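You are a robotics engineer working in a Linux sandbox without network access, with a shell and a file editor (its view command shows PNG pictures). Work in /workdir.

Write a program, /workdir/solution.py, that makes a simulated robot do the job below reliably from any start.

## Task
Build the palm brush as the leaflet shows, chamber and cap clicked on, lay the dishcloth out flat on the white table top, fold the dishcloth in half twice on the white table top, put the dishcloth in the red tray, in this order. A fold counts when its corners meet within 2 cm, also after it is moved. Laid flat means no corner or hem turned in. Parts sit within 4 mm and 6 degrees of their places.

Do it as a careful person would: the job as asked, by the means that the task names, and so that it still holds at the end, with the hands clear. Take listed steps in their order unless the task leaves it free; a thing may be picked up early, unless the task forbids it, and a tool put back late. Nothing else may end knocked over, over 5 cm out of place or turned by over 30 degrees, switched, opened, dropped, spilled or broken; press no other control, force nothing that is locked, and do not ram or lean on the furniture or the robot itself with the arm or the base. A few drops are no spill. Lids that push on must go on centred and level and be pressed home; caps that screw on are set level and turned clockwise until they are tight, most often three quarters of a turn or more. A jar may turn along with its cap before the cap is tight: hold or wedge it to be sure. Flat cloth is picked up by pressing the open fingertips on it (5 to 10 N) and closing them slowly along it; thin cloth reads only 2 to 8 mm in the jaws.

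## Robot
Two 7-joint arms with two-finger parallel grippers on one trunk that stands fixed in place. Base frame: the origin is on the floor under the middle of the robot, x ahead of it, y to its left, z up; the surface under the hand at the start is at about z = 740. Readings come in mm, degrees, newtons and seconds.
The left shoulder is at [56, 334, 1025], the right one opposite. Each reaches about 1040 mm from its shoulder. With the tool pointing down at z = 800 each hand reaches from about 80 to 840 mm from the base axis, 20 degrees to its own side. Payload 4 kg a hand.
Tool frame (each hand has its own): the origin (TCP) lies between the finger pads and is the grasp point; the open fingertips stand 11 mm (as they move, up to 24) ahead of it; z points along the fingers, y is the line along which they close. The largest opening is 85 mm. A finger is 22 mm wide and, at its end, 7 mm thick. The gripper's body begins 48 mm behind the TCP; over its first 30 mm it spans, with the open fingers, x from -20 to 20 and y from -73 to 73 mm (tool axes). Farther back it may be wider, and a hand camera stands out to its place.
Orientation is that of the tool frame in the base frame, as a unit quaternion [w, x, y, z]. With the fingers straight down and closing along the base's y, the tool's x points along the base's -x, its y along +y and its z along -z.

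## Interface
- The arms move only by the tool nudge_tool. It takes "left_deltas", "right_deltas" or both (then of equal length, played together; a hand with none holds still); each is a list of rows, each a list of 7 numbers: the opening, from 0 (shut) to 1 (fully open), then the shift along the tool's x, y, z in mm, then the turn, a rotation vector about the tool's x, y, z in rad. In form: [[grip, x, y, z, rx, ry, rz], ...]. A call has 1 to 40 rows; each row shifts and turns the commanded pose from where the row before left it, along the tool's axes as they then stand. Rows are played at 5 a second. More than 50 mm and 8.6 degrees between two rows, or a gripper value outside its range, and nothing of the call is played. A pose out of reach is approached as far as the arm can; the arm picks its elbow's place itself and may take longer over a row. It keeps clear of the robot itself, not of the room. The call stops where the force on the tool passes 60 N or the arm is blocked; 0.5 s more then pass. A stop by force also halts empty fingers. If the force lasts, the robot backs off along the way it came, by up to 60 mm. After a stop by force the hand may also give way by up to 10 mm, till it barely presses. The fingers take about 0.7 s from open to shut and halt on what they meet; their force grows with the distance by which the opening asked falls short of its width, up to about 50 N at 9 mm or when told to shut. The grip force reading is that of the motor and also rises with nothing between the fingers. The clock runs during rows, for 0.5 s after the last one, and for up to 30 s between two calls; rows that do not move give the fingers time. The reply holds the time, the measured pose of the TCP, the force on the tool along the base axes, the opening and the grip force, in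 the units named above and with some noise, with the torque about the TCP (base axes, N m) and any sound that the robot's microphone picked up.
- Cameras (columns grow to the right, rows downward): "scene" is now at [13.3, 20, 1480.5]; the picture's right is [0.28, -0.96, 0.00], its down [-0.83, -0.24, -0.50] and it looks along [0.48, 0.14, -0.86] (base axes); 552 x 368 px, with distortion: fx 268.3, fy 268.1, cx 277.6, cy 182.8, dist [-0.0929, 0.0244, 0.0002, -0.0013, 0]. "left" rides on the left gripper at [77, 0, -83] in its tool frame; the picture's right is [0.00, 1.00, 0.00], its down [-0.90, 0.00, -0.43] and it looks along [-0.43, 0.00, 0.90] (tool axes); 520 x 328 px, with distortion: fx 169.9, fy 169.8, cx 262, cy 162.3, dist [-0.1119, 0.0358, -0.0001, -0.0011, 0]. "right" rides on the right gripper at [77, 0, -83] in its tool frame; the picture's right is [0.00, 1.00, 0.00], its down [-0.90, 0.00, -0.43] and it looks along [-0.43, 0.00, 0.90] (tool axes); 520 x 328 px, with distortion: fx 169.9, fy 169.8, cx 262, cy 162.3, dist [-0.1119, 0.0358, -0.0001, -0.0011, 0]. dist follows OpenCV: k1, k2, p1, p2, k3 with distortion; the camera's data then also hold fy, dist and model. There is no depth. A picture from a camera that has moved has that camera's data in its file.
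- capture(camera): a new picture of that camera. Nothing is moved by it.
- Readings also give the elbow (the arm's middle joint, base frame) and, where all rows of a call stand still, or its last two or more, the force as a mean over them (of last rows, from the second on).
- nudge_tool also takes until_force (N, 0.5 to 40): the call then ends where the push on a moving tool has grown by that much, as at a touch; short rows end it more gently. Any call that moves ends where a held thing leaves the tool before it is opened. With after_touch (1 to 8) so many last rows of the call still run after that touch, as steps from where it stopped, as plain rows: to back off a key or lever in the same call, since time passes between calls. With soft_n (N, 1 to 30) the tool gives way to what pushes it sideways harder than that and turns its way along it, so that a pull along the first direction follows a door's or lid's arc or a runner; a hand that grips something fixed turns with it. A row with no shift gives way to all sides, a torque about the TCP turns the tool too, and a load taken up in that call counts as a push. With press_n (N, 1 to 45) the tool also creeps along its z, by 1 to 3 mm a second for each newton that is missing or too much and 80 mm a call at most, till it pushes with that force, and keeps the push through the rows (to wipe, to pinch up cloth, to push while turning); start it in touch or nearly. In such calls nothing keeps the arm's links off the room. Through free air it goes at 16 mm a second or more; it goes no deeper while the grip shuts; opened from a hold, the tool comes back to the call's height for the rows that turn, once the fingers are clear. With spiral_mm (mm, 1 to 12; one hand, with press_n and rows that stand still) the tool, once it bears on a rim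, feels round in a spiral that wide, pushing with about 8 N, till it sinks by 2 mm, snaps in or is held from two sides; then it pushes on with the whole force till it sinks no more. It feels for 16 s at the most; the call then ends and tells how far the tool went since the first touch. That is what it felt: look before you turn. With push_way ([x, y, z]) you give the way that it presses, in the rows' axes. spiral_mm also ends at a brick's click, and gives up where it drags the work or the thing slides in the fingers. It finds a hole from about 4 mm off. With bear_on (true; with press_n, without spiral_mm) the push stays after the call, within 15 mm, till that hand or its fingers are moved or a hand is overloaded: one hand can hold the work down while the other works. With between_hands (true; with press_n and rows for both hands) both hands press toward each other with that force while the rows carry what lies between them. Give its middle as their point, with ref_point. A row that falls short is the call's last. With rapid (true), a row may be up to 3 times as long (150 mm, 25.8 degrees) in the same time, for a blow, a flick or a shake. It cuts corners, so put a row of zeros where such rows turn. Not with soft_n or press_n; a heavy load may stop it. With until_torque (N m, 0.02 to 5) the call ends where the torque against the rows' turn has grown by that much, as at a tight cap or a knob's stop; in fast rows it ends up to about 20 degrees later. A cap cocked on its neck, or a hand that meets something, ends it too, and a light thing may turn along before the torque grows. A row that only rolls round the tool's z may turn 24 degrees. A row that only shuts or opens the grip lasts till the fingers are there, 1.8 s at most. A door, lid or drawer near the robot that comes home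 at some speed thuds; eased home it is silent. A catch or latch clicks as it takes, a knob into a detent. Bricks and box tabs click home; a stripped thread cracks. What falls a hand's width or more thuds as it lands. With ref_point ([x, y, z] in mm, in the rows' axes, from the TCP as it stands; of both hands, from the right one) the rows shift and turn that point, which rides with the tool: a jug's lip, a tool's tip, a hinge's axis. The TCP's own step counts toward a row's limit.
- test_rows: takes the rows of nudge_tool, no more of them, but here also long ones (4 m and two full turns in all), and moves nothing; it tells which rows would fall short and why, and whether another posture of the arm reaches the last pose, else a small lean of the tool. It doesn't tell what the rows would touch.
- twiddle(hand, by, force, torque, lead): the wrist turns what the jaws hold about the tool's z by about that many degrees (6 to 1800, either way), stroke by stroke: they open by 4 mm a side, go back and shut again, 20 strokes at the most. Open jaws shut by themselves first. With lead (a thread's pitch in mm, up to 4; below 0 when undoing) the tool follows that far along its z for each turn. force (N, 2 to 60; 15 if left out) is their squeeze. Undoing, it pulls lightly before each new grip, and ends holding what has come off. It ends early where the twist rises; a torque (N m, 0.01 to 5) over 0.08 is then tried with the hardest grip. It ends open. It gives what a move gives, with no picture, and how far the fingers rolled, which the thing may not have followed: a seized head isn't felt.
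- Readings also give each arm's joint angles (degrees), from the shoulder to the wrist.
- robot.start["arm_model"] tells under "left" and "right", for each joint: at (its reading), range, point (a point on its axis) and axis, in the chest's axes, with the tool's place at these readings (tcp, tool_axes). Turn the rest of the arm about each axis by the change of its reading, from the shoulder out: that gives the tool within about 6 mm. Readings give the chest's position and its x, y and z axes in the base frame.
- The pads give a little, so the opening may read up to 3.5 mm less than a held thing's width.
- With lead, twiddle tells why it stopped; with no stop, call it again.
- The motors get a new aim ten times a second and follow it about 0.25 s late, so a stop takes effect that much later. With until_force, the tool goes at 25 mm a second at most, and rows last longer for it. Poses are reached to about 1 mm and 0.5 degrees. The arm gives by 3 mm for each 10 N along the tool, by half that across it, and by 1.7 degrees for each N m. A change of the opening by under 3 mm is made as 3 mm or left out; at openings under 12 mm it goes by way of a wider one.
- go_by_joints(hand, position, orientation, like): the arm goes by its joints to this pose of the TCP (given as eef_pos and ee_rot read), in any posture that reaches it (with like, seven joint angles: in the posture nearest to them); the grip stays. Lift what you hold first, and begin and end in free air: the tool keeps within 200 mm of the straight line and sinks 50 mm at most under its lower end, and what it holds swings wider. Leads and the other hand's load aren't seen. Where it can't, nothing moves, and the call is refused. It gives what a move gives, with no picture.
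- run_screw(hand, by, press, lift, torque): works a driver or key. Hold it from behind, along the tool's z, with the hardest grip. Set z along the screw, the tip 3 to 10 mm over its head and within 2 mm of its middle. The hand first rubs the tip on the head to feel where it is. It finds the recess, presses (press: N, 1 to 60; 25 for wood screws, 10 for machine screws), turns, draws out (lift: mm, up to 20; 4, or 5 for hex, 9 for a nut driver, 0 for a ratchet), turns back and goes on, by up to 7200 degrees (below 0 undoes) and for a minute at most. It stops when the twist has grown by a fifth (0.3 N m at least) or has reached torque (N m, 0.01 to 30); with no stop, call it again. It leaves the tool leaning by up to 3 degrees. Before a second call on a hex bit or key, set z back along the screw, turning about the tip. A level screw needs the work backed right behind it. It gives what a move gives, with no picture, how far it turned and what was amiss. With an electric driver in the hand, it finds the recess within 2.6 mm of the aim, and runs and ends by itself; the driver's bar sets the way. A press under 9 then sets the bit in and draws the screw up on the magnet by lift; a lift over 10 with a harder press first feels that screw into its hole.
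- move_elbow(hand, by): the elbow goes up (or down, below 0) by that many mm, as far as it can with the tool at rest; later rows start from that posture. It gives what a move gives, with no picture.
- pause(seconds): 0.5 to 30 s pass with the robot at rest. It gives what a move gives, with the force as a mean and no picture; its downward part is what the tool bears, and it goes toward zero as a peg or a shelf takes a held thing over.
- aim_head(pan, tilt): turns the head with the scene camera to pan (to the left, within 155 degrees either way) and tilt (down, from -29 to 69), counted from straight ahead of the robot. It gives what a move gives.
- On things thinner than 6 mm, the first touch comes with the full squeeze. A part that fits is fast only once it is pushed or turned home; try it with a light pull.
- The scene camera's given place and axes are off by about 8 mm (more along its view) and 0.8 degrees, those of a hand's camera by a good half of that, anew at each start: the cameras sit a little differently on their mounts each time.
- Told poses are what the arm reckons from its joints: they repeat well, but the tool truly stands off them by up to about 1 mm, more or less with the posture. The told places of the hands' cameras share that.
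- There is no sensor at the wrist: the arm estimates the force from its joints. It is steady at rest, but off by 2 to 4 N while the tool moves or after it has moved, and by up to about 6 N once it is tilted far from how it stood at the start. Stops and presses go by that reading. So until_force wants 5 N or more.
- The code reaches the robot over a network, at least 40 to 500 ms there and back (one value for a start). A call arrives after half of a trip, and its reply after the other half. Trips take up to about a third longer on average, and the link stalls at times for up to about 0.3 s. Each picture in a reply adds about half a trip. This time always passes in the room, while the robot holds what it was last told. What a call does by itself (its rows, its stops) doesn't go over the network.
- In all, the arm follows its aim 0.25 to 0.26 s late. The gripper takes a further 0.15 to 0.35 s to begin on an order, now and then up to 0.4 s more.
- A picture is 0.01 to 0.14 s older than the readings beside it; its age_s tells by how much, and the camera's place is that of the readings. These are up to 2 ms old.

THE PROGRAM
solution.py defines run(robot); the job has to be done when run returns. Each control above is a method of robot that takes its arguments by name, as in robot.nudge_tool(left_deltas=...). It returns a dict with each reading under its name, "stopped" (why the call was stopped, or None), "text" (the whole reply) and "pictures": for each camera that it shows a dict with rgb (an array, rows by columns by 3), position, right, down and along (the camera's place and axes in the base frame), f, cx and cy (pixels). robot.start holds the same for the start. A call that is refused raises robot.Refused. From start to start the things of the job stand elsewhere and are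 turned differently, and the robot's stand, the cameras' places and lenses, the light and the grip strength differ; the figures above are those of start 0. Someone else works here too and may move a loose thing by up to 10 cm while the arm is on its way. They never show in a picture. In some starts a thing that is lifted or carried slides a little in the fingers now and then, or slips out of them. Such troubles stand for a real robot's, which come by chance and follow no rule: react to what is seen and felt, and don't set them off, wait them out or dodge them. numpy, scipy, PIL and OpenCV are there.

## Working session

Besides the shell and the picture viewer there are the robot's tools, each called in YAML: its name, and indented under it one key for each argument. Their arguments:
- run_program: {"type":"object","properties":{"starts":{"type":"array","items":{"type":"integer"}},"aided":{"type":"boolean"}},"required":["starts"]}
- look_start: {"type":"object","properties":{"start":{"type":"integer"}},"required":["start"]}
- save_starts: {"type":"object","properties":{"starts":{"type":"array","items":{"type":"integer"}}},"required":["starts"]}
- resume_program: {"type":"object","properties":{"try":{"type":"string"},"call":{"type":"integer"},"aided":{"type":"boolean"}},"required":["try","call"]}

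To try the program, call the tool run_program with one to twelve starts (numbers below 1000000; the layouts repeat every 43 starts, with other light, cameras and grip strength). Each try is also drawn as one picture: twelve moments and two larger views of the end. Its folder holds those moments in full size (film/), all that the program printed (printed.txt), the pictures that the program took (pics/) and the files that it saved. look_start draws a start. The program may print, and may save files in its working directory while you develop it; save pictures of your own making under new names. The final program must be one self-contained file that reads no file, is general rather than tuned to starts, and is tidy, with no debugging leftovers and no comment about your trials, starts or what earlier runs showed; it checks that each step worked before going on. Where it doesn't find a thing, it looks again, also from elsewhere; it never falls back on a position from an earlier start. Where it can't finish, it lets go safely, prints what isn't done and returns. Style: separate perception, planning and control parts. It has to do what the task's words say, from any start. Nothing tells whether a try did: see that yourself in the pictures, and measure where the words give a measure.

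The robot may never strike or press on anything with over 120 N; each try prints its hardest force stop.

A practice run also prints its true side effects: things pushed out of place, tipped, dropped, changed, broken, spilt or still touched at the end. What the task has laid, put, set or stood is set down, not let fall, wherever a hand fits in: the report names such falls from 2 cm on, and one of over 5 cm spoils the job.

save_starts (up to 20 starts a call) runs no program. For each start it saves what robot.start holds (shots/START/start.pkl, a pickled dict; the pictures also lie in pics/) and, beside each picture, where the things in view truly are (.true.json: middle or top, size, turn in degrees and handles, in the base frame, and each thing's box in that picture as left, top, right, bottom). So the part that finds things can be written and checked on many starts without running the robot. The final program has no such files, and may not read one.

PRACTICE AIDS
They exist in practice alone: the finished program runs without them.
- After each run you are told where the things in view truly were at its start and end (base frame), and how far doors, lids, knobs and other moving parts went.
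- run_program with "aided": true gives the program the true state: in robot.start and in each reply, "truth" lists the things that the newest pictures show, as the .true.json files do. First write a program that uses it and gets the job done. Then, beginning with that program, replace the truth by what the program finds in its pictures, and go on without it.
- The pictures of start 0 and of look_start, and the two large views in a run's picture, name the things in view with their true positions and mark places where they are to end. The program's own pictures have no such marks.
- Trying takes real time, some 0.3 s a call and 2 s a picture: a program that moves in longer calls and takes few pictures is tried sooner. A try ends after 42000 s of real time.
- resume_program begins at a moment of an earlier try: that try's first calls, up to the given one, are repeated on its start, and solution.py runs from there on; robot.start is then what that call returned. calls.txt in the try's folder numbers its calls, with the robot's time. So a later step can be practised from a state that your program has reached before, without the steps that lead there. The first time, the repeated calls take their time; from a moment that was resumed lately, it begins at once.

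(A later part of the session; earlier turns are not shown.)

```bash
cd /workdir && cat f/00_head.py f/10_geometry.py f/20_view.py
```

```text
"""Build the palm brush, lay the dishcloth flat, fold it twice and put it in the tray.

The file has five parts: geometry, perception (pictures to measurements), planning
(measurements to poses), control (poses to robot calls) and the job that joins them.
Lengths are in mm, angles in degrees, forces in N; places are in the base frame.
"""
import math
from dataclasses import dataclass, field, replace

import cv2
import numpy as np
from scipy.optimize import least_squares
from scipy.spatial.transform import Rotation

HANDS = ("left", "right")
SIDE = {"left": 1, "right": -1}
SHOULDER = {"left": np.array([60.0, 330.0, 1025.0]), "right": np.array([60.0, -330.0, 1025.0])}
WRIST_TO_TCP = 309.5
WRIST_RANGE = (255.0, 722.0)  # usable distances from shoulder to wrist
CAMERA_ON_TOOL = np.array([77.0, 0.0, -83.0])
FULL_OPEN = 85.0
CRUISE_Z = 890.0  # fingertips at this height pass over everything on the table
TABLE_Z = 740.0
WORK_AREA = ((260.0, -520.0), (840.0, 520.0))

TRAY_SIZE = (210.0, 200.0)
TRAY_RIM_Z = TABLE_Z + 28
TRAY_FLOOR_Z = TABLE_Z + 4
CLOTH_SIDE = 296.0
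LEAFLET_FOOT = 700.0  # leaflets may stand anywhere beyond this x
LEAFLET_SLOPE = 0.5  # how far a leaflet leans back for each mm of its height


class Trouble(Exception):
    """A step did not go as planned."""
# ======================================================================================
# Geometry
# ======================================================================================

POINTING_DOWN = np.diag([-1.0, 1.0, -1.0])


def norm(vector):
    return float(np.linalg.norm(vector))


def unit(vector):
    return np.asarray(vector, float) / max(norm(vector), 1e-9)


def heading(vector):
    return math.degrees(math.atan2(vector[1], vector[0]))


def toward(degrees):
    return np.array([math.cos(math.radians(degrees)), math.sin(math.radians(degrees))])


def left_of(vector):
    return np.array([-vector[1], vector[0]])


def wrap(degrees, period=360.0):
    return (degrees + period / 2) % period - period / 2


def at_height(xy, z):
    """Points of the plane, one or many, raised to height z."""
    xy = np.asarray(xy, float)[..., :2]
    return np.concatenate([xy, np.broadcast_to(z, xy.shape[:-1])[..., None]], axis=-1)


def grid_of(low, high, cell):
    """Evenly spaced points of a rectangle, x along the rows."""
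    return np.stack(np.meshgrid(np.arange(low[0], high[0], cell), np.arange(low[1], high[1], cell),
                                indexing="ij"), axis=-1).astype(float)


def turning(rotation_vector):
    return Rotation.from_rotvec(np.radians(rotation_vector)).as_matrix()


def finger_reach(width):
    """How far the fingertips stand ahead of the TCP at this opening."""
    return math.sqrt(57.15 ** 2 - (width / 2 - 5.8) ** 2) - 33.05


@dataclass(frozen=True)
class Pose:
    """A hand's place and opening.

    The hand is turned by yaw about the vertical (not wrapped, since the wrist cannot spin
    freely; at 0 its camera is on the robot's side), then its wrist leans along the
    horizontal vector lean, whose length is the angle.
    """

    tcp: np.ndarray
    yaw: float
    lean: np.ndarray = field(default_factory=lambda: np.zeros(2))
    width: float = 0.0

    @property
    def axes(self):
        return turning([*left_of(self.lean), 0]) @ turning([0, 0, self.yaw]) @ POINTING_DOWN

    @property
    def tip(self):
        return self.tcp + self.axes[:, 2] * finger_reach(self.width)

    @property
    def wrist(self):
        return self.tcp - self.axes[:, 2] * WRIST_TO_TCP

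    @staticmethod
    def at_tip(tip, yaw, lean=(0, 0), width=0.0):
        """The pose whose fingertips are centred on tip."""
        pose = Pose(np.asarray(tip, float), yaw, np.asarray(lean, float), width)
        return pose.shifted(-pose.axes[:, 2] * finger_reach(width))

    def shifted(self, shift):
        return replace(self, tcp=self.tcp + shift)

    def raised(self, rise):
        return self.shifted([0, 0, rise])

    def tip_at(self, z):
        return self.raised(z - self.tip[2])

    def opened(self, width):
        """The same place for the TCP, at another opening."""
        return replace(self, width=width)

    def spread(self, width):
        """The same place for the fingertips, at another opening."""
        return Pose.at_tip(self.tip, self.yaw, self.lean, width)

    def blend(self, other, share):
        def mix(a, b):
            return a + (b - a) * share
        return Pose(mix(self.tcp, other.tcp), mix(self.yaw, other.yaw),
                    mix(self.lean, other.lean), mix(self.width, other.width))


def wrist_turn(hand, place, yaw):
    """How far this yaw winds the wrist from its stop: from 0 to about 345 degrees."""
    return SIDE[hand] * (yaw - heading(np.asarray(place)[:2] - SHOULDER[hand][:2]))


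def unwound(hand, place, yaw):
    """The value of this yaw that the hand's wrist can take at this place."""
    turn = wrist_turn(hand, place, yaw)
    return yaw + SIDE[hand] * ((turn + 10) % 360 - 10 - turn)


def tool_axes(reading, hand):
    w, x, y, z = reading[hand + "_ee_rot"]
    return Rotation.from_quat([x, y, z, w]).as_matrix()
# ======================================================================================
# Perception
# ======================================================================================

class View:
    """A picture with the place of its camera; tool is the pose of the hand that carries it."""

    def __init__(self, picture, mount_error, tool=None):
        self.rgb = np.asarray(picture["rgb"], np.float32)
        self.focal = np.array([picture["f"], picture.get("fy", picture["f"])], float)
        self.centre = np.array([picture["cx"], picture["cy"]], float)
        self.distortion = np.array(picture.get("dist", np.zeros(5)), float)
        self.told_position = np.array(picture["position"], float)
        told = np.array([picture["right"], picture["down"], picture["along"]], float).T
        self.told_axes = Rotation.from_matrix(told).as_matrix()
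        self.correct(mount_error)
        self.last_row = self._gripper_rows(tool)
        self.tints = self._tints()

    def _gripper_rows(self, tool):
        """For each column, the row where the gripper may begin."""
        rows, columns = self.rgb.shape[:2]
        if tool is None:
            return np.full(columns, rows - 2.0)
        half, tip = tool.width / 2, finger_reach(tool.width) + 5
        outline = np.array([[22, -100, -50], [15, -half - 16, tip], [15, half + 16, tip], [22, 100, -50],
                            [15, 5 - half, tip], [15, half - 5, tip], [22, 0, -38]])
        u, v = self.project(tool.tcp + outline @ tool.axes.T).T
        last = np.interp(np.arange(columns), u[:4], v[:4], left=rows, right=rows)
        last[int(u[4]):int(u[5])] = v[6]
        return np.minimum(last, rows - 2.0)

    def _tints(self):
        """Per pixel: red and blue against green, and lightness; logarithms, 0 on the table."""
        red, green, blue = np.moveaxis(np.log(cv2.GaussianBlur(self.rgb, (0, 0), 0.7) + 4), -1, 0)
        tints = np.dstack([red - green, blue - green, green])
        pixels = self.project(at_height(grid_of(*WORK_AREA, 12.0), TABLE_Z))
        table = self.sample(pixels, tints)[self.shows(pixels)]
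        table = table[np.abs(table[:, :2]).max(axis=1) < 0.22]
        if len(table) < 10:
            return tints - [0, 0, np.percentile(green, 90)]
        return tints - np.median(table[table[:, 2] >= np.median(table[:, 2])], axis=0)

    def correct(self, mount_error):
        """Apply the camera's error on its mount: a shift and a turn, in its own axes."""
        self.position = self.told_position + self.told_axes @ mount_error[:3]
        self.axes = self.told_axes @ turning(mount_error[3:])

    def project(self, points):
        """Pixels (column, row) of points; far outside the picture for those out of view."""
        local = (np.asarray(points, float) - self.position) @ self.axes
        depth = np.maximum(local[..., 2], 1e-3)
        x, y = np.clip(local[..., 0] / depth, -4, 4), np.clip(local[..., 1] / depth, -4, 4)
        k1, k2, p1, p2, k3 = self.distortion
        r2 = x * x + y * y
        gain = 1 + r2 * (k1 + r2 * (k2 + r2 * k3))
        bent = np.stack([x * gain + 2 * p1 * x * y + p2 * (r2 + 2 * x * x),
                         y * gain + 2 * p2 * x * y + p1 * (r2 + 2 * y * y)], axis=-1)
        return bent * self.focal + self.centre

    def on_plane(self, pixels, z):
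        """Where the rays through these pixels meet the level plane at height z."""
        bent = (np.asarray(pixels, float).reshape(-1, 1, 2) - self.centre) / self.focal
        stop = (cv2.TERM_CRITERIA_COUNT, 25, 0)
        flat = cv2.undistortPointsIter(bent, np.eye(3), self.distortion, None, None, stop)
        rays = at_height(flat[:, 0], 1.0) @ self.axes.T
        return self.position[:2] + rays[:, :2] * ((z - self.position[2]) / rays[:, 2:])

    def sample(self, pixels, image=None):
        pixels = np.asarray(pixels, np.float32)
        return cv2.remap(self.rgb if image is None else image, pixels[..., 0], pixels[..., 1],
                         cv2.INTER_LINEAR, borderMode=cv2.BORDER_REPLICATE)

    def shows(self, pixels):
        """Which pixels lie in the picture and clear of the gripper."""
        u, v = pixels[..., 0], pixels[..., 1]
        column = np.clip(u, 0, len(self.last_row) - 1).astype(int)
        return (u > 1) & (u < len(self.last_row) - 2) & (v > 1) & (v < self.last_row[column])


class TopView:
    """A picture redrawn as a map of the level plane at height z."""

    def __init__(self, view, z, low, high, cell):
        self.cell = cell
        self.places = grid_of(low, high, cell)
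        pixels = view.project(at_height(self.places, z))
        self.seen = view.shows(pixels)
        self.tints = view.sample(pixels, view.tints)
        self.red, self.blue, self.light = np.moveaxis(self.tints, -1, 0)

    def place(self, cells):
        """Places of cells given in OpenCV's order."""
        return self.places[0, 0] + np.asarray(cells, float)[..., ::-1] * self.cell

    def ring_mean(self, values, inner, outer):
        """For each cell, the mean of the values from inner to outer mm around it."""
        count = int(outer / self.cell) + 1
        radii = np.linalg.norm(grid_of([-count] * 2, [count + 1] * 2, 1), axis=-1) * self.cell
        ring = ((radii >= inner) & (radii <= outer)).astype(np.float32)
        seen = self.seen.astype(np.float32)
        weight = np.maximum(cv2.filter2D(seen, -1, ring), 0.7 * ring.sum())
        return cv2.filter2D(values.astype(np.float32) * seen, -1, ring) / weight

    def patches(self, mask):
        """The connected patches of a mask, largest first."""
        count, labels, stats, _ = cv2.connectedComponentsWithStats(mask.astype(np.uint8))
        order = 1 + np.argsort(-stats[1:, cv2.CC_STAT_AREA])
        return [labels == label for label in order[:8]]

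    def shape(self, operation, mask, size):
        """Open, close, grow or shrink a mask with a disc of this diameter."""
        cells = 2 * int(size / self.cell / 2) + 1
        disc = cv2.getStructuringElement(cv2.MORPH_ELLIPSE, (cells, cells))
        return cv2.morphologyEx(mask.astype(np.uint8), operation, disc).astype(bool)


def ramp(values, low, high):
    """0 at low, 1 at high, and level beyond them."""
    return np.clip((values - low) / (high - low), 0, 1)


def find_edges(view, image, points, outward, reach, depth=math.inf):
    """Along outward through each point: the pixel where the image falls most, and by how much.

    Only the lowest part of a fall, up to depth, is heeded.
    """
    offsets = np.linspace(-reach, reach, 49)
    pixels = view.project(points[:, None] + offsets[None, :, None] * outward[:, None])
    profiles = cv2.GaussianBlur(view.sample(pixels, image.astype(np.float32)), (9, 1), 1.5)
    profiles = np.minimum(profiles, profiles.min(axis=1, keepdims=True) + depth)
    falls = profiles[:, :-2] - profiles[:, 2:]
    peaks = np.maximum(falls - 0.6 * falls.max(axis=1, keepdims=True), 0)
    peaks *= np.abs(np.arange(47) - falls.argmax(axis=1)[:, None]) < 12
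    steps = (peaks * offsets[1:-1]).sum(axis=1) / np.maximum(peaks.sum(axis=1), 1e-9)
    contrast = np.where(peaks > 0, falls, 0).sum(axis=1) * view.shows(pixels).all(axis=1) / 2
    return view.project(points + steps[:, None] * outward), contrast
```

```bash
cd /workdir && cat f/25_tray.py f/27_parts.py
```

```text
@dataclass(frozen=True)
class Tray:
    centre: np.ndarray
    yaw: float  # of its longer sides

    @property
    def axes(self):
        return np.array([toward(self.yaw), toward(self.yaw + 90)])

    @property
    def corners(self):
        signs = np.array([[1, 1], [-1, 1], [-1, -1], [1, -1]])
        return self.centre + signs * np.array(TRAY_SIZE) / 2 @ self.axes

    def rim(self):
        """Points along the outside of the rim, and the way out at each."""
        points, outward = [], []
        for a, b in zip(self.corners, np.roll(self.corners, -1, axis=0)):
            points += list(np.linspace(a, b, 21)[2:-2])
            outward += [-left_of(unit(b - a))] * 17
        return at_height(points, TRAY_RIM_Z), at_height(outward, 0.0)


def find_tray(view):
    """The tray as roughly as one picture from afar tells, or None."""
    top = TopView(view, TRAY_RIM_Z - 6, (150, -450), (800, 500), 3.0)
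    for patch in top.patches((top.red > 0.6) & (top.blue > -0.3) & top.seen):
        centre, size, angle = cv2.minAreaRect(cv2.findNonZero(patch.astype(np.uint8)))
        if all(abs(side * top.cell - np.mean(TRAY_SIZE)) < 30 for side in size):
            return Tray(top.place(centre), 90 - angle)
    return None


def fit_tray(views, rough, calibrate=False):
    """Fit the tray's rim to pictures of one camera and, if asked, that camera's mount error.

    Returns the tray, the mount error and the typical misfit in mm.
    """
    def rim_pixels(tray, reach):
        found = [find_edges(view, view.tints[..., 0], *tray.rim(), reach) for view in views]
        return [(pixels[contrast > 0.3], contrast > 0.3) for pixels, contrast in found]

    def misfits(guess, edges):
        points, outward = Tray(guess[:2], guess[2]).rim()
        parts = [guess[3:4] * 0.3, guess[4:7] * 0.15, guess[7:] * 1.5]
        for view, (pixels, good) in zip(views, edges):
            if calibrate:
                view.correct(guess[4:])
            if good.any():
                off = ((view.on_plane(pixels, TRAY_RIM_Z) - points[good, :2]) * outward[good, :2]).sum(1)
                parts.append(off - guess[3] * (view.position[2] - TRAY_RIM_Z) / view.focal[0])
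        return np.concatenate(parts)

    results = []
    for quarter in (0, 90):
        guess = np.array([*rough.centre, rough.yaw + quarter, *np.zeros(7)])
        for reach in (28.0, 10.0, 7.0):
            for view in views if calibrate else []:
                view.correct(guess[4:])
            edges = rim_pixels(Tray(guess[:2], guess[2]), reach)
            guess = least_squares(misfits, guess, args=(edges,), loss="soft_l1", f_scale=0.5,
                                  max_nfev=15).x
        left = np.abs(misfits(guess, edges)[7:])
        shown = sum(view.shows(view.project(Tray(guess[:2], guess[2]).rim()[0])).sum() for view in views)
        misfit = float(np.percentile(left, 90)) if len(left) > max(0.85 * shown, 30) else math.inf
        results.append((Tray(guess[:2], guess[2]), guess[4:], misfit))
    return min(results, key=lambda result: result[2])
@dataclass(frozen=True)
class Part:
    """A round part of the brush. Heights count from the table."""

    name: str
    diameter: float
    height: float
    edge_diameter: float  # of the circle that shows best from above
    edge_height: float
    grip_height: float = 0.0  # of the fingertips when they take it
    seat_height: float = 0.0  # of its underside in the finished brush
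    clicks: bool = False

    def likeness(self, top):
        """How much each cell of a top view has this part's colour, from 0 to 1."""
        red, blue, light = top.red, top.blue, top.light
        if self is GRID:
            return (ramp(light, -0.4, -0.7) * ramp(np.abs(red + 0.04), 0.2, 0.1)
                    * ramp(blue, -0.02, 0.03) * ramp(blue, 0.25, 0.15))
        if self is HEAD:
            return ramp(red - blue, 0.25, 0.42) * ramp(red - blue, 1.05, 0.85) * ramp(blue, -0.08, -0.18)
        if self is CHAMBER:
            return ramp(red, -0.2, -0.45) * ramp(blue, 0.3, 0.18)
        return ramp(red - blue, 0.6, 0.95) * ramp(blue, -0.2, -0.35)

    def outline_image(self, view):
        """An image that falls from inside to outside across the part's edge."""
        red, blue, light = np.moveaxis(view.tints, -1, 0)
        if self is DISH:
            return -light
        if self is GRID:
            return np.minimum(blue - red, 0.13)
        return -red if self is CHAMBER else red - blue


DISH = Part("drip dish", 76, 33, 59, 33)
GRID = Part("drain grid", 55, 16, 54, 16, 9, 8)
HEAD = Part("bristle head", 54, 36, 54, 28, 18, 24)
CHAMBER = Part("soap chamber", 48, 38, 48, 36, 22, 53, clicks=True)
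CAP = Part("push cap", 34, 20, 32, 17, 10, 85, clicks=True)
BRUSH = (DISH, GRID, HEAD, CHAMBER, CAP)


def part_scores(top, part):
    """How well the part fits at each cell of a top view; about 1 where it stands."""
    radius = part.diameter / 2
    plain = ramp(np.hypot(top.red, top.blue), 0.2, 0.1)
    if part is DISH:
        light = np.clip(top.light, -0.6, 0.3)
        rim = top.ring_mean(light * plain - 0.6 * (1 - plain), radius - 7, radius - 2)
        within = top.ring_mean(light, radius - 22, radius - 12)
        around = top.ring_mean(light, radius + 3, radius + 10)
        return (rim - np.maximum(within, around)) / 0.25 * top.ring_mean(plain, 0, radius) ** 2
    like = part.likeness(top)
    bare = top.ring_mean(plain * ramp(top.light, -0.6, -0.35), radius + 12, radius + 26)
    fill = top.ring_mean(like, 12 if part is CHAMBER else 0, radius - 4)
    return (fill - top.ring_mean(like, radius + 8, radius + 20)) * ramp(bare, 0.0, 0.5)


def find_part(view, part, area=WORK_AREA, base=TABLE_Z, avoid=()):
    """The rough place of a part within an area, or None. Places in avoid are passed over."""
    low, high = np.array(area[0], float), np.array(area[1], float)
    height = part.height if part is DISH else 0.6 * part.height
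    top = TopView(view, base + height, low - 60, high + 60, 2.5)
    scores = part_scores(top, part) * ((top.places >= low) & (top.places <= high)).all(axis=-1)
    for place in avoid:
        scores[np.linalg.norm(top.places - place, axis=-1) < 35] = 0
    nearer_first = scores - 0.003 * np.maximum(top.places[..., 0] - LEAFLET_FOOT, 0) * (high[0] - low[0] > 200)
    best = np.unravel_index(np.where(scores > 0.45, nearer_first, -1).argmax(), scores.shape)
    return top.places[best] if scores[best] > 0.45 else None


def fit_circle(view, part, rough, base=TABLE_Z):
    """The centre of a part seen from straight above, or None if its edge does not fit."""
    image, z = part.outline_image(view), base + part.edge_height
    outward = np.array([toward(angle) for angle in range(0, 360, 5)])
    centre, radius = np.asarray(rough, float), part.edge_diameter / 2 + 1
    for reach in (6.0, 4.0, 3.0):
        pixels, contrast = find_edges(view, image, at_height(centre + outward * radius, z),
                                      at_height(outward, 0.0), reach, 0.17 if part is DISH else math.inf)
        good = contrast > 0.25 * np.percentile(contrast, 70)
        if good.sum() < 40:
            return None
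        points = view.on_plane(pixels[good], z)
        fit = least_squares(lambda c: np.linalg.norm(points - c[:2], axis=1) - c[2], [*centre, radius],
                            loss="cauchy", f_scale=0.5)
        centre, radius = fit.x[:2], fit.x[2]
    fit_circle.info = (radius - part.edge_diameter / 2, np.percentile(np.abs(fit.fun), 75), good.sum())
    if abs(radius - part.edge_diameter / 2) > 3.5 or np.percentile(np.abs(fit.fun), 70) > 1.0:
        return None
    return centre


def columns_of(place, radius, top):
    """Columns (x, y, top) that fill a circle."""
    rings = [place + toward(angle) * r for r in (radius, radius / 2) for angle in range(0, 360, 15)]
    return at_height([place, *rings], top)


def away_from(columns, place, distance):
    return columns[np.linalg.norm(columns[:, :2] - place[:2], axis=1) >= distance]


def find_clutter(view):
    """Columns (x, y, top) for all the coloured things that the head's camera sees on the table."""
    top = TopView(view, TABLE_Z + 20, (200, -700), (860, 640), 7.0)
    coloured = top.shape(cv2.MORPH_CLOSE, (np.hypot(top.red, top.blue) > 0.25) & top.seen, 25)
    cloth = (top.blue - top.red > 0.3) & (top.blue > 0.15)
    return at_height(top.places, np.where(cloth, TABLE_Z + 60, TRAY_RIM_Z))[coloured]
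```

```bash
cd /workdir && cat f/50_reach.py f/52_brushplan.py f/60_control.py
```

```text
# ======================================================================================
# Planning
# ======================================================================================

def within_reach(hand, pose):
    distance = norm(pose.wrist - SHOULDER[hand])
    return WRIST_RANGE[0] <= distance <= WRIST_RANGE[1]


def reaching(hand, pose):
    """The pose, leant toward the hand's shoulder about the fingertips as far as reach demands."""
    back = unit(SHOULDER[hand][:2] - pose.tcp[:2])
    for angle in range(0, 50):
        leant = Pose.at_tip(pose.tip, pose.yaw, pose.lean + back * angle, pose.width)
        if norm(leant.wrist - SHOULDER[hand]) <= WRIST_RANGE[1]:
            return leant
    raise Trouble(f"the {hand} hand cannot reach that far")


def usable_yaws(hand, place, step=15):
    """The yaws that the hand's wrist can take at a place."""
    bearing = heading(np.asarray(place)[:2] - SHOULDER[hand][:2])
    return [bearing + SIDE[hand] * turn for turn in range(15, 321, step)]


def nearer_hand(place):
    return min(HANDS, key=lambda hand: norm(place[:2] - SHOULDER[hand][:2]))


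def parked(hand):
    """Out to the side, where the hand hides nothing from the head's camera."""
    return Pose.at_tip([390, SIDE[hand] * 600, 1030], SIDE[hand] * 150, width=FULL_OPEN)


def camera_above(hand, place, tip_z, yaw, width):
    """The pose that holds the hand's camera straight above a place."""
    pose = Pose.at_tip(at_height(place + toward(yaw) * CAMERA_ON_TOOL[0], tip_z), yaw, width=width)
    for _ in range(3):
        pose = reaching(hand, Pose.at_tip(pose.tip, yaw, width=width))
        pose = pose.shifted(at_height(place - (pose.tcp + pose.axes @ CAMERA_ON_TOOL)[:2], 0.0))
    return reaching(hand, pose)


def hand_spheres(pose):
    """Spheres that cover the hand: their centres and radii."""
    half, tip = pose.width / 2, finger_reach(pose.width)
    spheres = [[*CAMERA_ON_TOOL + [0, 0, -12], 32], [0, 0, -100, 42], [0, 0, -160, 46], [0, 0, -60, 24]]
    for side in (-1, 1):
        spheres += [[x, side * (half + 4), tip - 5, 5] for x in (-6, 6)]
        spheres += [[0, side * (half + 5), tip - 22, 11], [0, side * (half + 15), tip - 45, 14],
                    [0, side * (48 + 0.26 * half), -52, 16]]
    spheres = np.array(spheres, float)
    return pose.tcp + spheres[:, :3] @ pose.axes.T, spheres[:, 3]


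class Obstacles:
    """Upright columns (x, y, top), and the leaflets, which lean back behind whatever is farthest."""

    def __init__(self, columns, target):
        columns = np.asarray(columns, float).reshape(-1, 3)
        self.columns = columns[np.linalg.norm(columns[:, :2] - target, axis=1) < 330]
        self.leaflet_foot = max(LEAFLET_FOOT, target[0] + 45)

    def clearance(self, pose):
        """The least distance from the hand to an obstacle, 40 mm at most."""
        centres, radii = hand_spheres(pose)
        behind = self.leaflet_foot + LEAFLET_SLOPE * (centres[:, 2] - TABLE_Z) - centres[:, 0]
        gaps = behind / math.hypot(1, LEAFLET_SLOPE)
        if len(self.columns):
            offsets = centres[:, None] - self.columns
            offsets[..., 2] = np.maximum(offsets[..., 2], 0)
            gaps = np.minimum(gaps, np.linalg.norm(offsets, axis=-1).min(axis=1))
        return min(40.0, float((gaps - radii).min()))


def plan_view(hand, place, tip_z, yaw, width, obstacles):
    """A clear pose for looking straight down at a place, with about this yaw if possible."""
    poses = [camera_above(hand, place, tip_z, other, width) for other in [yaw, *usable_yaws(hand, place, 30)]]
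    poses = [pose for pose in poses if 5 < wrist_turn(hand, pose.tcp, pose.yaw) < 330]
    return max(poses, key=lambda pose: min(obstacles.clearance(pose), 15)
               - 0.02 * abs(pose.yaw - yaw) - 0.4 * norm(pose.lean))
def plan_grip(hand, tip, pitch, width, obstacles):
    """The clearest pose at this pitch about the closing line, with its merit; None if out of reach."""
    best = None
    for yaw in usable_yaws(hand, tip):
        pose = Pose.at_tip(tip, yaw, toward(yaw) * pitch, width)
        if all(within_reach(hand, pose.raised(rise)) for rise in (0, 40)):
            merit = min(obstacles.clearance(pose), 16) - 0.004 * abs(wrist_turn(hand, tip, yaw) - 150)
            if best is None or merit > best[1]:
                best = pose, merit
    return best


def plan_transfer(part, source, target, columns):
    """The hand and its poses for taking a part at source and setting it down upright at target.

    Both are places of the part's underside.
    """
    width = min(part.diameter + 22, FULL_OPEN)
    around = [Obstacles(away_from(columns, place, 45 if place[2] > TABLE_Z else 0), place[:2])
              for place in (source, target)]
    plans = []
    for hand in HANDS:
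        for pitch in (0, 6, -6, 12, -12, 18, -18, 24, -24, 32, -32):
            lift = [0, 0, part.grip_height + 11 * math.sin(math.radians(abs(pitch))) * (part is not GRID)]
            grips = [plan_grip(hand, place + lift, pitch, width, near) for place, near in zip((source, target), around)]
            if None not in grips:
                far = max(norm(place[:2] - SHOULDER[hand][:2]) for place in (source, target))
                merit = min(grips[0][1], grips[1][1]) - 0.3 * abs(pitch) - 0.004 * far
                plans.append((merit, hand, grips[0][0], grips[1][0]))
    if not plans:
        raise Trouble(f"neither hand reaches both the {part.name} and its place")
    return max(plans, key=lambda plan: plan[0])[1:]


def plan_push(place, width, columns):
    """The hand and its pose for pushing straight down on the top of the brush."""
    hand = nearer_hand(place)
    obstacles = Obstacles(away_from(columns, place, 45), place[:2])
    for pitch in (0, 4, -4, 8, -8, 12, -12, 18, -18, 24, -24):
        grip = plan_grip(hand, place, pitch, width, obstacles)
        if grip:
            return hand, grip[0]
    raise Trouble("the brush is out of reach")
# ======================================================================================
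# Control
# ======================================================================================

class Arms:
    """Moves the two hands along straight lines and keeps the latest readings."""

    def __init__(self, robot):
        self.robot = robot
        self.reading = dict(robot.start)
        self.asked_width = {hand: min(self.width(hand), FULL_OPEN) for hand in HANDS}
        self.mount_error = {camera: np.zeros(6) for camera in (*HANDS, "scene")}
        self.calls = self.snaps = 0

    def call(self, control, **arguments):
        reply = getattr(self.robot, control)(**arguments)
        self.reading.update(reply)
        self.calls += 1
        self.snaps += sum(line.startswith("heard") and ("snap" in line or "click" in line)
                          for line in reply["text"].splitlines())
        return reply

    # Readings

    def width(self, hand):
        return self.reading[hand + "_grip_width"]

    def squeeze(self, hand):
        return self.reading[hand + "_grasp_force"]

    def force(self, hand):
        return np.array(self.reading[hand + "_wrist_force"], float)

    def pose(self, hand):
        axes = tool_axes(self.reading, hand)
        lean = unit(-axes[:2, 2]) * math.degrees(math.acos(min(1.0, -axes[2, 2])))
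        upright = turning([*left_of(lean), 0]).T @ axes
        tcp, yaw = np.array(self.reading[hand + "_eef_pos"], float), heading(upright[:2, 1]) - 90
        missing = 180 - self.reading[hand + "_joint angles"][6] - wrist_turn(hand, tcp, yaw)
        return Pose(tcp, yaw + SIDE[hand] * 360 * round(missing / 360), lean, self.asked_width[hand])

    def look(self, camera):
        reply = self.call("capture", camera=camera)
        tool = None if camera == "scene" else self.pose(camera).opened(self.width(camera))
        return View(reply["pictures"][camera], self.mount_error[camera], tool)

    # Moves

    @staticmethod
    def _row(before, after):
        shift = before.axes.T @ (after.tcp - before.tcp)
        turn = Rotation.from_matrix(before.axes.T @ after.axes).as_rotvec()
        return [float(x) for x in (np.clip(after.width / FULL_OPEN, 0, 1), *shift, *turn)]

    def _steps(self, way, step, turn):
        """Cut a way, a list of {hand: pose}, into the poses of single rows."""
        now = {hand: self.pose(hand) for hand in HANDS if any(hand in stop for stop in way)}
        steps = [now]
        for stop in way:
            goal = {**now, **stop}
            count = 1
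            for hand in now:
                a, b = now[hand], goal[hand]
                angle = math.hypot(b.yaw - a.yaw, norm(b.lean - a.lean))
                count = max(count, math.ceil(norm(b.tcp - a.tcp) / step), math.ceil(angle / turn))
            steps += [{hand: now[hand].blend(goal[hand], (i + 1) / count) for hand in now}
                      for i in range(count)]
            now = goal
        return steps

    def _rows(self, steps):
        return {hand + "_deltas": [self._row(a[hand], b[hand]) for a, b in zip(steps, steps[1:])]
                for hand in steps[0]}

    def _play(self, steps, **options):
        """Play the steps; return the reason if they were cut short."""
        for first in range(0, len(steps) - 1, 40):
            part = steps[first:first + 41]
            self.call("nudge_tool", **self._rows(part), **options)
            self.asked_width.update({hand: pose.width for hand, pose in part[-1].items()})
            if self.reading["stopped"]:
                return self.reading["stopped"]
            if "out of reach" in self.reading["text"]:
                return "out of reach"
        return None

    def _distance(self, hand, pose):
        """How far the hand is from a pose; a degree counts like a millimetre."""
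        turn = Rotation.from_matrix(tool_axes(self.reading, hand).T @ pose.axes).magnitude()
        return norm(pose.tcp - self.reading[hand + "_eef_pos"]) + math.degrees(turn)

    def move(self, *way, step=30.0, turn=6.0, within=8.0, **options):
        """Go through the stops of a way. Raise Trouble if the hands do not arrive."""
        steps = self._steps(way, step, turn)
        reason = self._play(steps, **options)
        if reason and "left the tool" in reason and len(way) == 1:
            reason = self._play(self._steps(way, step, turn), **options)
        if reason and any(self._distance(hand, pose) > within for hand, pose in steps[-1].items()):
            raise Trouble(f"a move ended early ({reason})")

    def travel(self, *way):
        """Move quickly through free air."""
        self.move(*way, step=46.0, turn=8.0)

    def settle(self, goal, step=15.0):
        """Move, then take out what error is left."""
        self.move(goal, step=step)
        if any(norm(self.pose(hand).tcp - pose.tcp) > 0.6 for hand, pose in goal.items()):
            self.move(goal)

    def fly(self, goal, over=CRUISE_Z):
        """Go up until the fingertips are at height over, across, and down to the goal."""
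        def high(hand, pose):
            return reaching(hand, pose.tip_at(max(pose.tip[2], over)))
        way = [{hand: high(hand, self.pose(hand)) for hand in goal},
               {hand: high(hand, pose) for hand, pose in goal.items()}, goal]
        self.travel(*way)

    def rise(self, hands, by):
        self.move({hand: reaching(hand, self.pose(hand).raised(by)) for hand in hands}, step=15.0)

    def park(self):
        goal = {hand: parked(hand) for hand in HANDS
                if self._distance(hand, parked(hand)) > 10}
        if goal:
            self.fly(goal)
        for hand in goal:
            if abs(self.reading[hand + "_joint angles"][2]) > 48:
                self.straighten(hand)

    def straighten(self, hand):
        """Bring the elbow back above the line from shoulder to wrist; for a hand in free air."""
        pose = self.pose(hand)
        bearing = heading(pose.tcp[:2] - SHOULDER[hand][:2])
        joints = [-SIDE[hand] * bearing, 20, 0, 90, 0, 70, 180 - wrist_turn(hand, pose.tcp, pose.yaw)]
        x, y, z, w = Rotation.from_matrix(pose.axes).as_quat()
        try:
            self.call("go_by_joints", hand=hand, position=pose.tcp.tolist(),
                      orientation=[w, x, y, z], like=joints)
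        except self.robot.Refused:
            pass

    # Fingers and forces

    def holds(self, hand):
        return self.asked_width[hand] < self.width(hand) - 0.8 and self.squeeze(hand) > 5

    def set_width(self, hands, width):
        self.move({hand: self.pose(hand).opened(width) for hand in hands})

    def press(self, hands, force, widths):
        """Push along the fingers with this force while they go through these openings."""
        rows = [[float(width) / FULL_OPEN, 0, 0, 0, 0, 0, 0] for width in widths]
        self.call("nudge_tool", **{hand + "_deltas": rows for hand in hands}, press_n=force)
        self.asked_width.update({hand: float(widths[-1]) for hand in hands})

    def press_down(self, hand, force, rows, shift=(0, 0)):
        """Push straight down, however the hand leans, while shifting it a little."""
        axes = self.pose(hand).axes
        step = axes.T @ at_height(shift, 0.0) / 3
        grip = self.asked_width[hand] / FULL_OPEN
        deltas = [[grip, *(step * (row < 3)).tolist(), 0, 0, 0] for row in range(rows)]
        self.call("nudge_tool", **{hand + "_deltas": deltas}, press_n=force, push_way=(-axes[2]).tolist())

    def push_until_snap(self, hand):
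        """Push down harder and harder, making up for the arm's outward give, then ease off."""
        give = unit(self.pose(hand).tcp[:2] - SHOULDER[hand][:2]) * 0.13
        snaps, pushed = self.snaps, 0.0
        for force in (8, 18, 27, 36, 45):
            if self.snaps == snaps:
                self.press_down(hand, force, 7, -give * (force - pushed))
                report(f"  push {force} {self.pose(hand).tip} {self.force(hand)}")
                pushed = force
        if self.snaps == snaps:
            self.move({hand: self.pose(hand).raised(-3)}, step=1.0)
        self.move({hand: self.pose(hand).shifted(at_height(give * pushed, 0.3 * pushed + 2))}, step=4.0)
```

```bash
cd /workdir && cat f/70_job.py f/72_brush.py d/common.py d/brush.py tools/lib.py
```

```text
# ======================================================================================
# The job
# ======================================================================================

def report(text):
    print(text)


def persist(what, step, tries, recover):
    """Do a step, recovering and starting it anew when it goes wrong."""
    for _ in range(tries):
        try:
            return step()
        except Trouble as trouble:
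            report(f"{what}: {trouble}")
            recover()
    raise Trouble(f"could not {what}")


class Lookout:
    """Takes the pictures that tell where things are."""

    def __init__(self, arms):
        self.arms = arms
        self.last = None  # the latest overview and the count of calls when it was taken
        arms.park()
        arms.call("aim_head", pan=0, tilt=56)

    def overview(self):
        """The whole table from the head, with both hands out of the way."""
        if self.last is None or self.last[1] != self.arms.calls:
            self.arms.park()
            self.last = self.arms.look("scene"), self.arms.calls
        return self.last[0]

    def from_high(self, hand, place):
        """A picture straight down at a place, from above the leaflets' tops."""
        yaw = heading(place - SHOULDER[hand][:2]) + SIDE[hand] * 170
        self.arms.fly({hand: camera_above(hand, place, 1020, yaw, FULL_OPEN)})
        return self.arms.look(hand)

    def search(self, find, what):
        """Find something from the head or, failing that, with each hand from high above."""
        found = find(self.overview())
        for hand in HANDS:
            for place in ([620, SIDE[hand] * 120], [400, SIDE[hand] * 250]):
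                if found is None:
                    found = find(self.from_high(hand, np.array(place, float)))
                    self.arms.park()
        if found is None:
            raise Trouble(f"the {what} is not to be seen")
        return found

    def locate(self, part, base, avoid=()):
        """The rough place of a part. A second look tells a far one from its drawing on a leaflet."""
        avoid = list(avoid)
        for _ in range(4):
            place = self.search(lambda view: find_part(view, part, base=base, avoid=avoid), part.name)
            if place[0] < LEAFLET_FOOT + 40:
                return place
            view = self.from_high(nearer_hand(place), place - [40, 0])
            if find_part(view, part, (place - 14, place + 14), base) is not None:
                return place
            avoid.append(place)
        raise Trouble(f"the {part.name} is not to be seen")

    def calibrate(self, hand):
        """Learn how the hand's camera sits on its mount from four pictures of the tray."""
        rough, views = self.search(find_tray, "tray"), []
        for turn, z in ((45, 990), (135, 900), (225, 900), (315, 990)):
            yaw = heading(rough.centre - SHOULDER[hand][:2]) + SIDE[hand] * turn
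            self.arms.fly({hand: camera_above(hand, rough.centre - toward(yaw) * 45, z, yaw, FULL_OPEN)})
            views.append(self.arms.look(hand))
        tray, error, misfit = fit_tray(views, rough, calibrate=True)
        if misfit > 1.2:
            raise Trouble("the pictures of the tray do not agree")
        self.arms.mount_error[hand] = error
        view = self.overview()
        rough = find_tray(view)
        if rough is not None and norm(tray.centre - rough.centre) < 30:
            self.arms.mount_error["scene"][:3] += at_height(tray.centre - rough.centre, 0.0) @ view.told_axes
            self.last = None
class BrushBuilder:
    """Stacks the parts in the dish: grid, head, chamber, cap."""

    def __init__(self, arms, lookout):
        self.arms, self.lookout = arms, lookout
        self.columns = np.zeros((0, 3))
        self.place = None  # of the brush
        self.on_top = None  # the part that was last let go on the brush
        self.held = None  # the hand that holds a part, and the pose at which it took it

    def build(self):
        for below, part in zip((DISH, DISH, HEAD, CHAMBER), BRUSH[1:]):
            persist(f"fit the {part.name}", lambda: self.fit(part, below), 5, self.let_go)
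            report(f"The {part.name} is in place.")

    def fit(self, part, below):
        if self.on_top is part:
            self.on_top = None
            source = at_height(self.place, TABLE_Z + part.seat_height)
        else:
            source = self.survey(part, below)
        target = at_height(self.place, TABLE_Z + max(part.seat_height, 24))
        hand, take, put = plan_transfer(part, source, target, self.columns)
        centre = self.measure(hand, part, source, take.yaw, take.width)
        self.pick(hand, part, take.shifted(at_height(centre - source[:2], 0.0)))
        snaps = self.arms.snaps
        self.set_down(hand, part, below, put.shifted(-at_height(self.place, 0.0)))
        self.on_top = part
        if part.clicks and self.arms.snaps == snaps:
            hand = self.push_home(part)
        self.place = self.measure(hand, part, at_height(self.place, TABLE_Z + part.seat_height),
                                  self.arms.pose(hand).yaw, FULL_OPEN)
        if part.clicks and self.arms.snaps == snaps:
            raise Trouble(f"the {part.name} did not click")

    def survey(self, part, below):
        """Find the brush, the next part and whatever is in the way; return the part's place."""
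        self.place = self.lookout.locate(below, TABLE_Z + below.seat_height)
        source = self.lookout.locate(part, TABLE_Z, avoid=[self.place])
        view = self.lookout.overview()
        known = [(self.place, DISH.diameter / 2, DISH.height),
                 (self.place, below.diameter / 2, below.seat_height + below.height)]
        for other in BRUSH[BRUSH.index(part) + 1:]:
            place = find_part(view, other, avoid=[self.place, source])
            known += [] if place is None else [(place, other.diameter / 2, other.height)]
        self.columns = away_from(find_clutter(view), source, part.diameter / 2 + 22)
        for place, radius, height in known:
            self.columns = away_from(self.columns, place, radius + 15)
        self.columns = np.vstack([self.columns] + [columns_of(place, radius, TABLE_Z + height)
                                                   for place, radius, height in known])
        return at_height(source, TABLE_Z)

    def measure(self, hand, part, place, yaw, width, hanging=0.0):
        """The exact centre of a part whose underside is at about this place."""
        tip_z = max(place[2] + part.height + 15, TABLE_Z + 65) + hanging
        over = max(tip_z, self.columns[:, 2].max() + 15 + hanging)
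        for _ in range(3):
            pose = plan_view(hand, place[:2], tip_z, yaw, width, Obstacles(self.columns, place[:2]))
            self.arms.fly({hand: pose}, over)
            view = self.arms.look(hand)
            rough = find_part(view, part, (place[:2] - 25, place[:2] + 25), place[2])
            centre = None if rough is None else fit_circle(view, part, rough, place[2])
            if centre is None:
                break
            if norm(centre - view.position[:2]) < 14:
                return centre
            place = at_height(centre, place[2])
        raise Trouble(f"the {part.name} is not where it was seen")

    def pick(self, hand, part, take):
        arms = self.arms
        arms.fly({hand: take.raised(38)}, over=arms.pose(hand).tip[2])
        arms.move({hand: take}, step=5.0, within=2.5, until_force=12)
        arms.settle({hand: take})
        self.held = hand, take.spread(part.diameter)
        arms.move({hand: self.held[1].opened(part.diameter - 9)})
        arms.set_width([hand], part.diameter - 9)
        if abs(arms.width(hand) - part.diameter + 0.6) > 2.5:
            raise Trouble(f"the fingers missed the {part.name}")
        arms.rise([hand], 40)

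    def set_down(self, hand, part, below, offset):
        """Set the held part on the one below; offset is the pose for that, less the brush's place."""
        arms, width = self.arms, part.diameter - 9
        self.place = self.measure(hand, below, at_height(self.place, TABLE_Z + below.seat_height),
                                  offset.yaw, width, hanging=part.grip_height)
        if not arms.holds(hand):
            raise Trouble(f"the {part.name} slipped out of the fingers")
        put = offset.shifted(at_height(self.place, 0.0)).spread(part.diameter).opened(width)
        arms.fly({hand: put.raised(30)}, over=put.tip[2] + 30)
        arms.settle({hand: put.raised(19 if part is CAP else 15)})
        arms.press_down(hand, 7, 12)
        short = arms.pose(hand).tcp[2] - put.tcp[2]
        report(f"  set down {short:.1f} high")
        if short > 5.5:
            arms.rise([hand], 25)
            raise Trouble(f"the {part.name} did not go in")
        arms.set_width([hand], part.diameter + 10)
        self.held = None
        arms.rise([hand], 35)

    def push_home(self, part):
        """Push on the part's top with the fingertips; return the hand that did it."""
        arms = self.arms
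        top = at_height(self.place, TABLE_Z + part.seat_height + part.height)
        hand, push = plan_push(top, 26.0 if part is CHAMBER else 6.0, self.columns)
        if norm(arms.pose(hand).tip - top) > 100:
            arms.park()
        arms.fly({hand: push.raised(20)}, over=top[2] + 15)
        arms.settle({hand: push.raised(6)})
        arms.push_until_snap(hand)
        arms.rise([hand], 20)
        return hand

    def let_go(self):
        """Put a part that is still held back where it was taken, and open the hand."""
        if self.held:
            (hand, take), self.held = self.held, None
            if self.arms.holds(hand):
                self.arms.fly({hand: take.raised(20).opened(self.arms.asked_width[hand])},
                              over=self.arms.pose(hand).tip[2])
                self.arms.press_down(hand, 7, 10)
            self.arms.set_width([hand], min(take.width + 16, FULL_OPEN))
            self.arms.rise([hand], 40)
import pickle, os, re
np.set_printoptions(precision=1,suppress=True,linewidth=200)
def startno(): return int(re.findall(r'start(\d+)',os.getcwd())[-1])
def runno(): return int(re.findall(r'(\d+)_start\d+',os.getcwd())[-1])
TRUTH={}; DEV={}
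def note_truth(r):
    t=r.get('truth')
    if t is None: return
    if isinstance(t,dict) and 'things' in t: t=t['things']
    for x in t: TRUTH[x['name']]=x
class Spy:
    """dev wrapper: records truth and pictures"""
    def __init__(s,robot):
        s.r=robot; s.start=robot.start; s.Refused=robot.Refused; s.last=dict(robot.start); s.n=0; s.calls=0; note_truth(robot.start); DEV['spy']=s
    def __getattr__(s,k):
        f=getattr(s.r,k)
        def g(**kw):
            r=f(**kw); note_truth(r); s.calls+=1
            if k=='capture':
                c=kw['camera']; s.n+=1
                pic=dict(r['pictures'][c]); pic['rgb']=np.asarray(pic['rgb'],np.uint8)
                pickle.dump({'cam':c,'pic':pic,'truth':dict(TRUTH),'err':DEV['arms'].mount_error[c].copy(),'read':{a:b for a,b in s.last.items() if a not in('pictures','truth','arm_model')}},open(f'v{s.n:03d}_{c}.pkl','wb'))
            elif k!='test_rows':
                if k=='go_by_joints': log('  by joints '+str(s.last[kw['hand']+'_joint angles']))
                s.last.update(r)
                x=[x[:150] for x in r['text'].split('\n') if 'reach' in x or 'meet' in x or ('stopped' in x) or 'heard' in x]
                if x: log('  ! '+str(x))
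            return r
        return g
def log(text):
    s=DEV['spy']; line=f"{s.last['time']:.0f} c{s.calls} v{s.n} {text}"
    with open('log.txt','a') as f: f.write(line+'\n')
def report(text): log(text)
_init=Arms.__init__
def _i(s,r): DEV['arms']=s; _init(s,r)
Arms.__init__=_i
def tr(n): t=TRUTH.get(n); return t and (t['centre'],t['tilt'])
_m=BrushBuilder.measure
def _measure(s,hand,part,*a,**k):
    c=_m(s,hand,part,*a,**k); p=s.arms.pose(hand); t=TRUTH.get(part.name)
    log(f"    {hand} {part.name} err {c-t['centre'][:2] if t else c} fit {np.array(fit_circle.info)} lean {norm(p.lean):.0f}"); return c
BrushBuilder.measure=_measure
_p=BrushBuilder.pick
def _pick(s,hand,part,take):
    log(f"    pick lean {norm(take.lean):.0f} turn {wrist_turn(hand,take.tcp,take.yaw):.0f} clear {Obstacles(s.columns,take.tip[:2]).clearance(take):.0f}"); _p(s,hand,part,take)
BrushBuilder.pick=_pick
def run(robot):
    robot=Spy(robot); A=Arms(robot); L=Lookout(A)
    for h in HANDS: persist('calibrate',lambda:L.calibrate(h),3,A.park)
    log(str(A.mount_error))
    try: BrushBuilder(A,L).build()
    except Trouble as t: log(f'FAILED {t}')
    L.overview(); log(str([tr(p.name) for p in BRUSH]))
import glob,pickle,sys,numpy as np,cv2,math
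exec('\n'.join(open(f).read() for f in sorted(glob.glob('/workdir/f/*.py'))))
class _T: pass
def load(f,err=None):
    d=pickle.load(open(f,'rb')); c=d['cam']; t=None
    if err is None: err=d.get('err',np.zeros(6))
    if c!='scene':
        t=_T(); t.tcp=np.array(d['read'][c+'_eef_pos']); t.axes=tool_axes(d['read'],c); t.width=d['read'][c+'_grip_width']
    v=View(d['pic'],err,t); v.truth=d['truth']; v.cam=c; v.file=f; v.read=d['read']; v.tool=t; return v
np.set_printoptions(precision=2,suppress=True,linewidth=150)
def G(p): return sorted(glob.glob('/workdir/runs/'+p))
def sheet(ims,cols,scale=1,out='/workdir/v/a.png'):
    h=max(i.shape[0] for i in ims); w=max(i.shape[1] for i in ims); rows=-(-len(ims)//cols)
    S=np.zeros((rows*h,cols*w,3),np.uint8)
    for k,i in enumerate(ims):
        i=np.clip(i,0,255).astype(np.uint8)
        if i.ndim==2: i=np.dstack([i]*3)
        S[k//cols*h:k//cols*h+i.shape[0],k%cols*w:k%cols*w+i.shape[1]]=i
    cv2.imwrite(out,cv2.resize(S[:,:,::-1],None,fx=scale,fy=scale,interpolation=cv2.INTER_AREA if scale<1 else cv2.INTER_CUBIC))
def crop(v,P,r,z=3):
    u=v.project(np.array(P,float)); im=cv2.getRectSubPix(v.rgb,(2*r,2*r),(float(u[0]),float(u[1]))); return cv2.resize(im,None,fx=z,fy=z,interpolation=cv2.INTER_CUBIC)
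```

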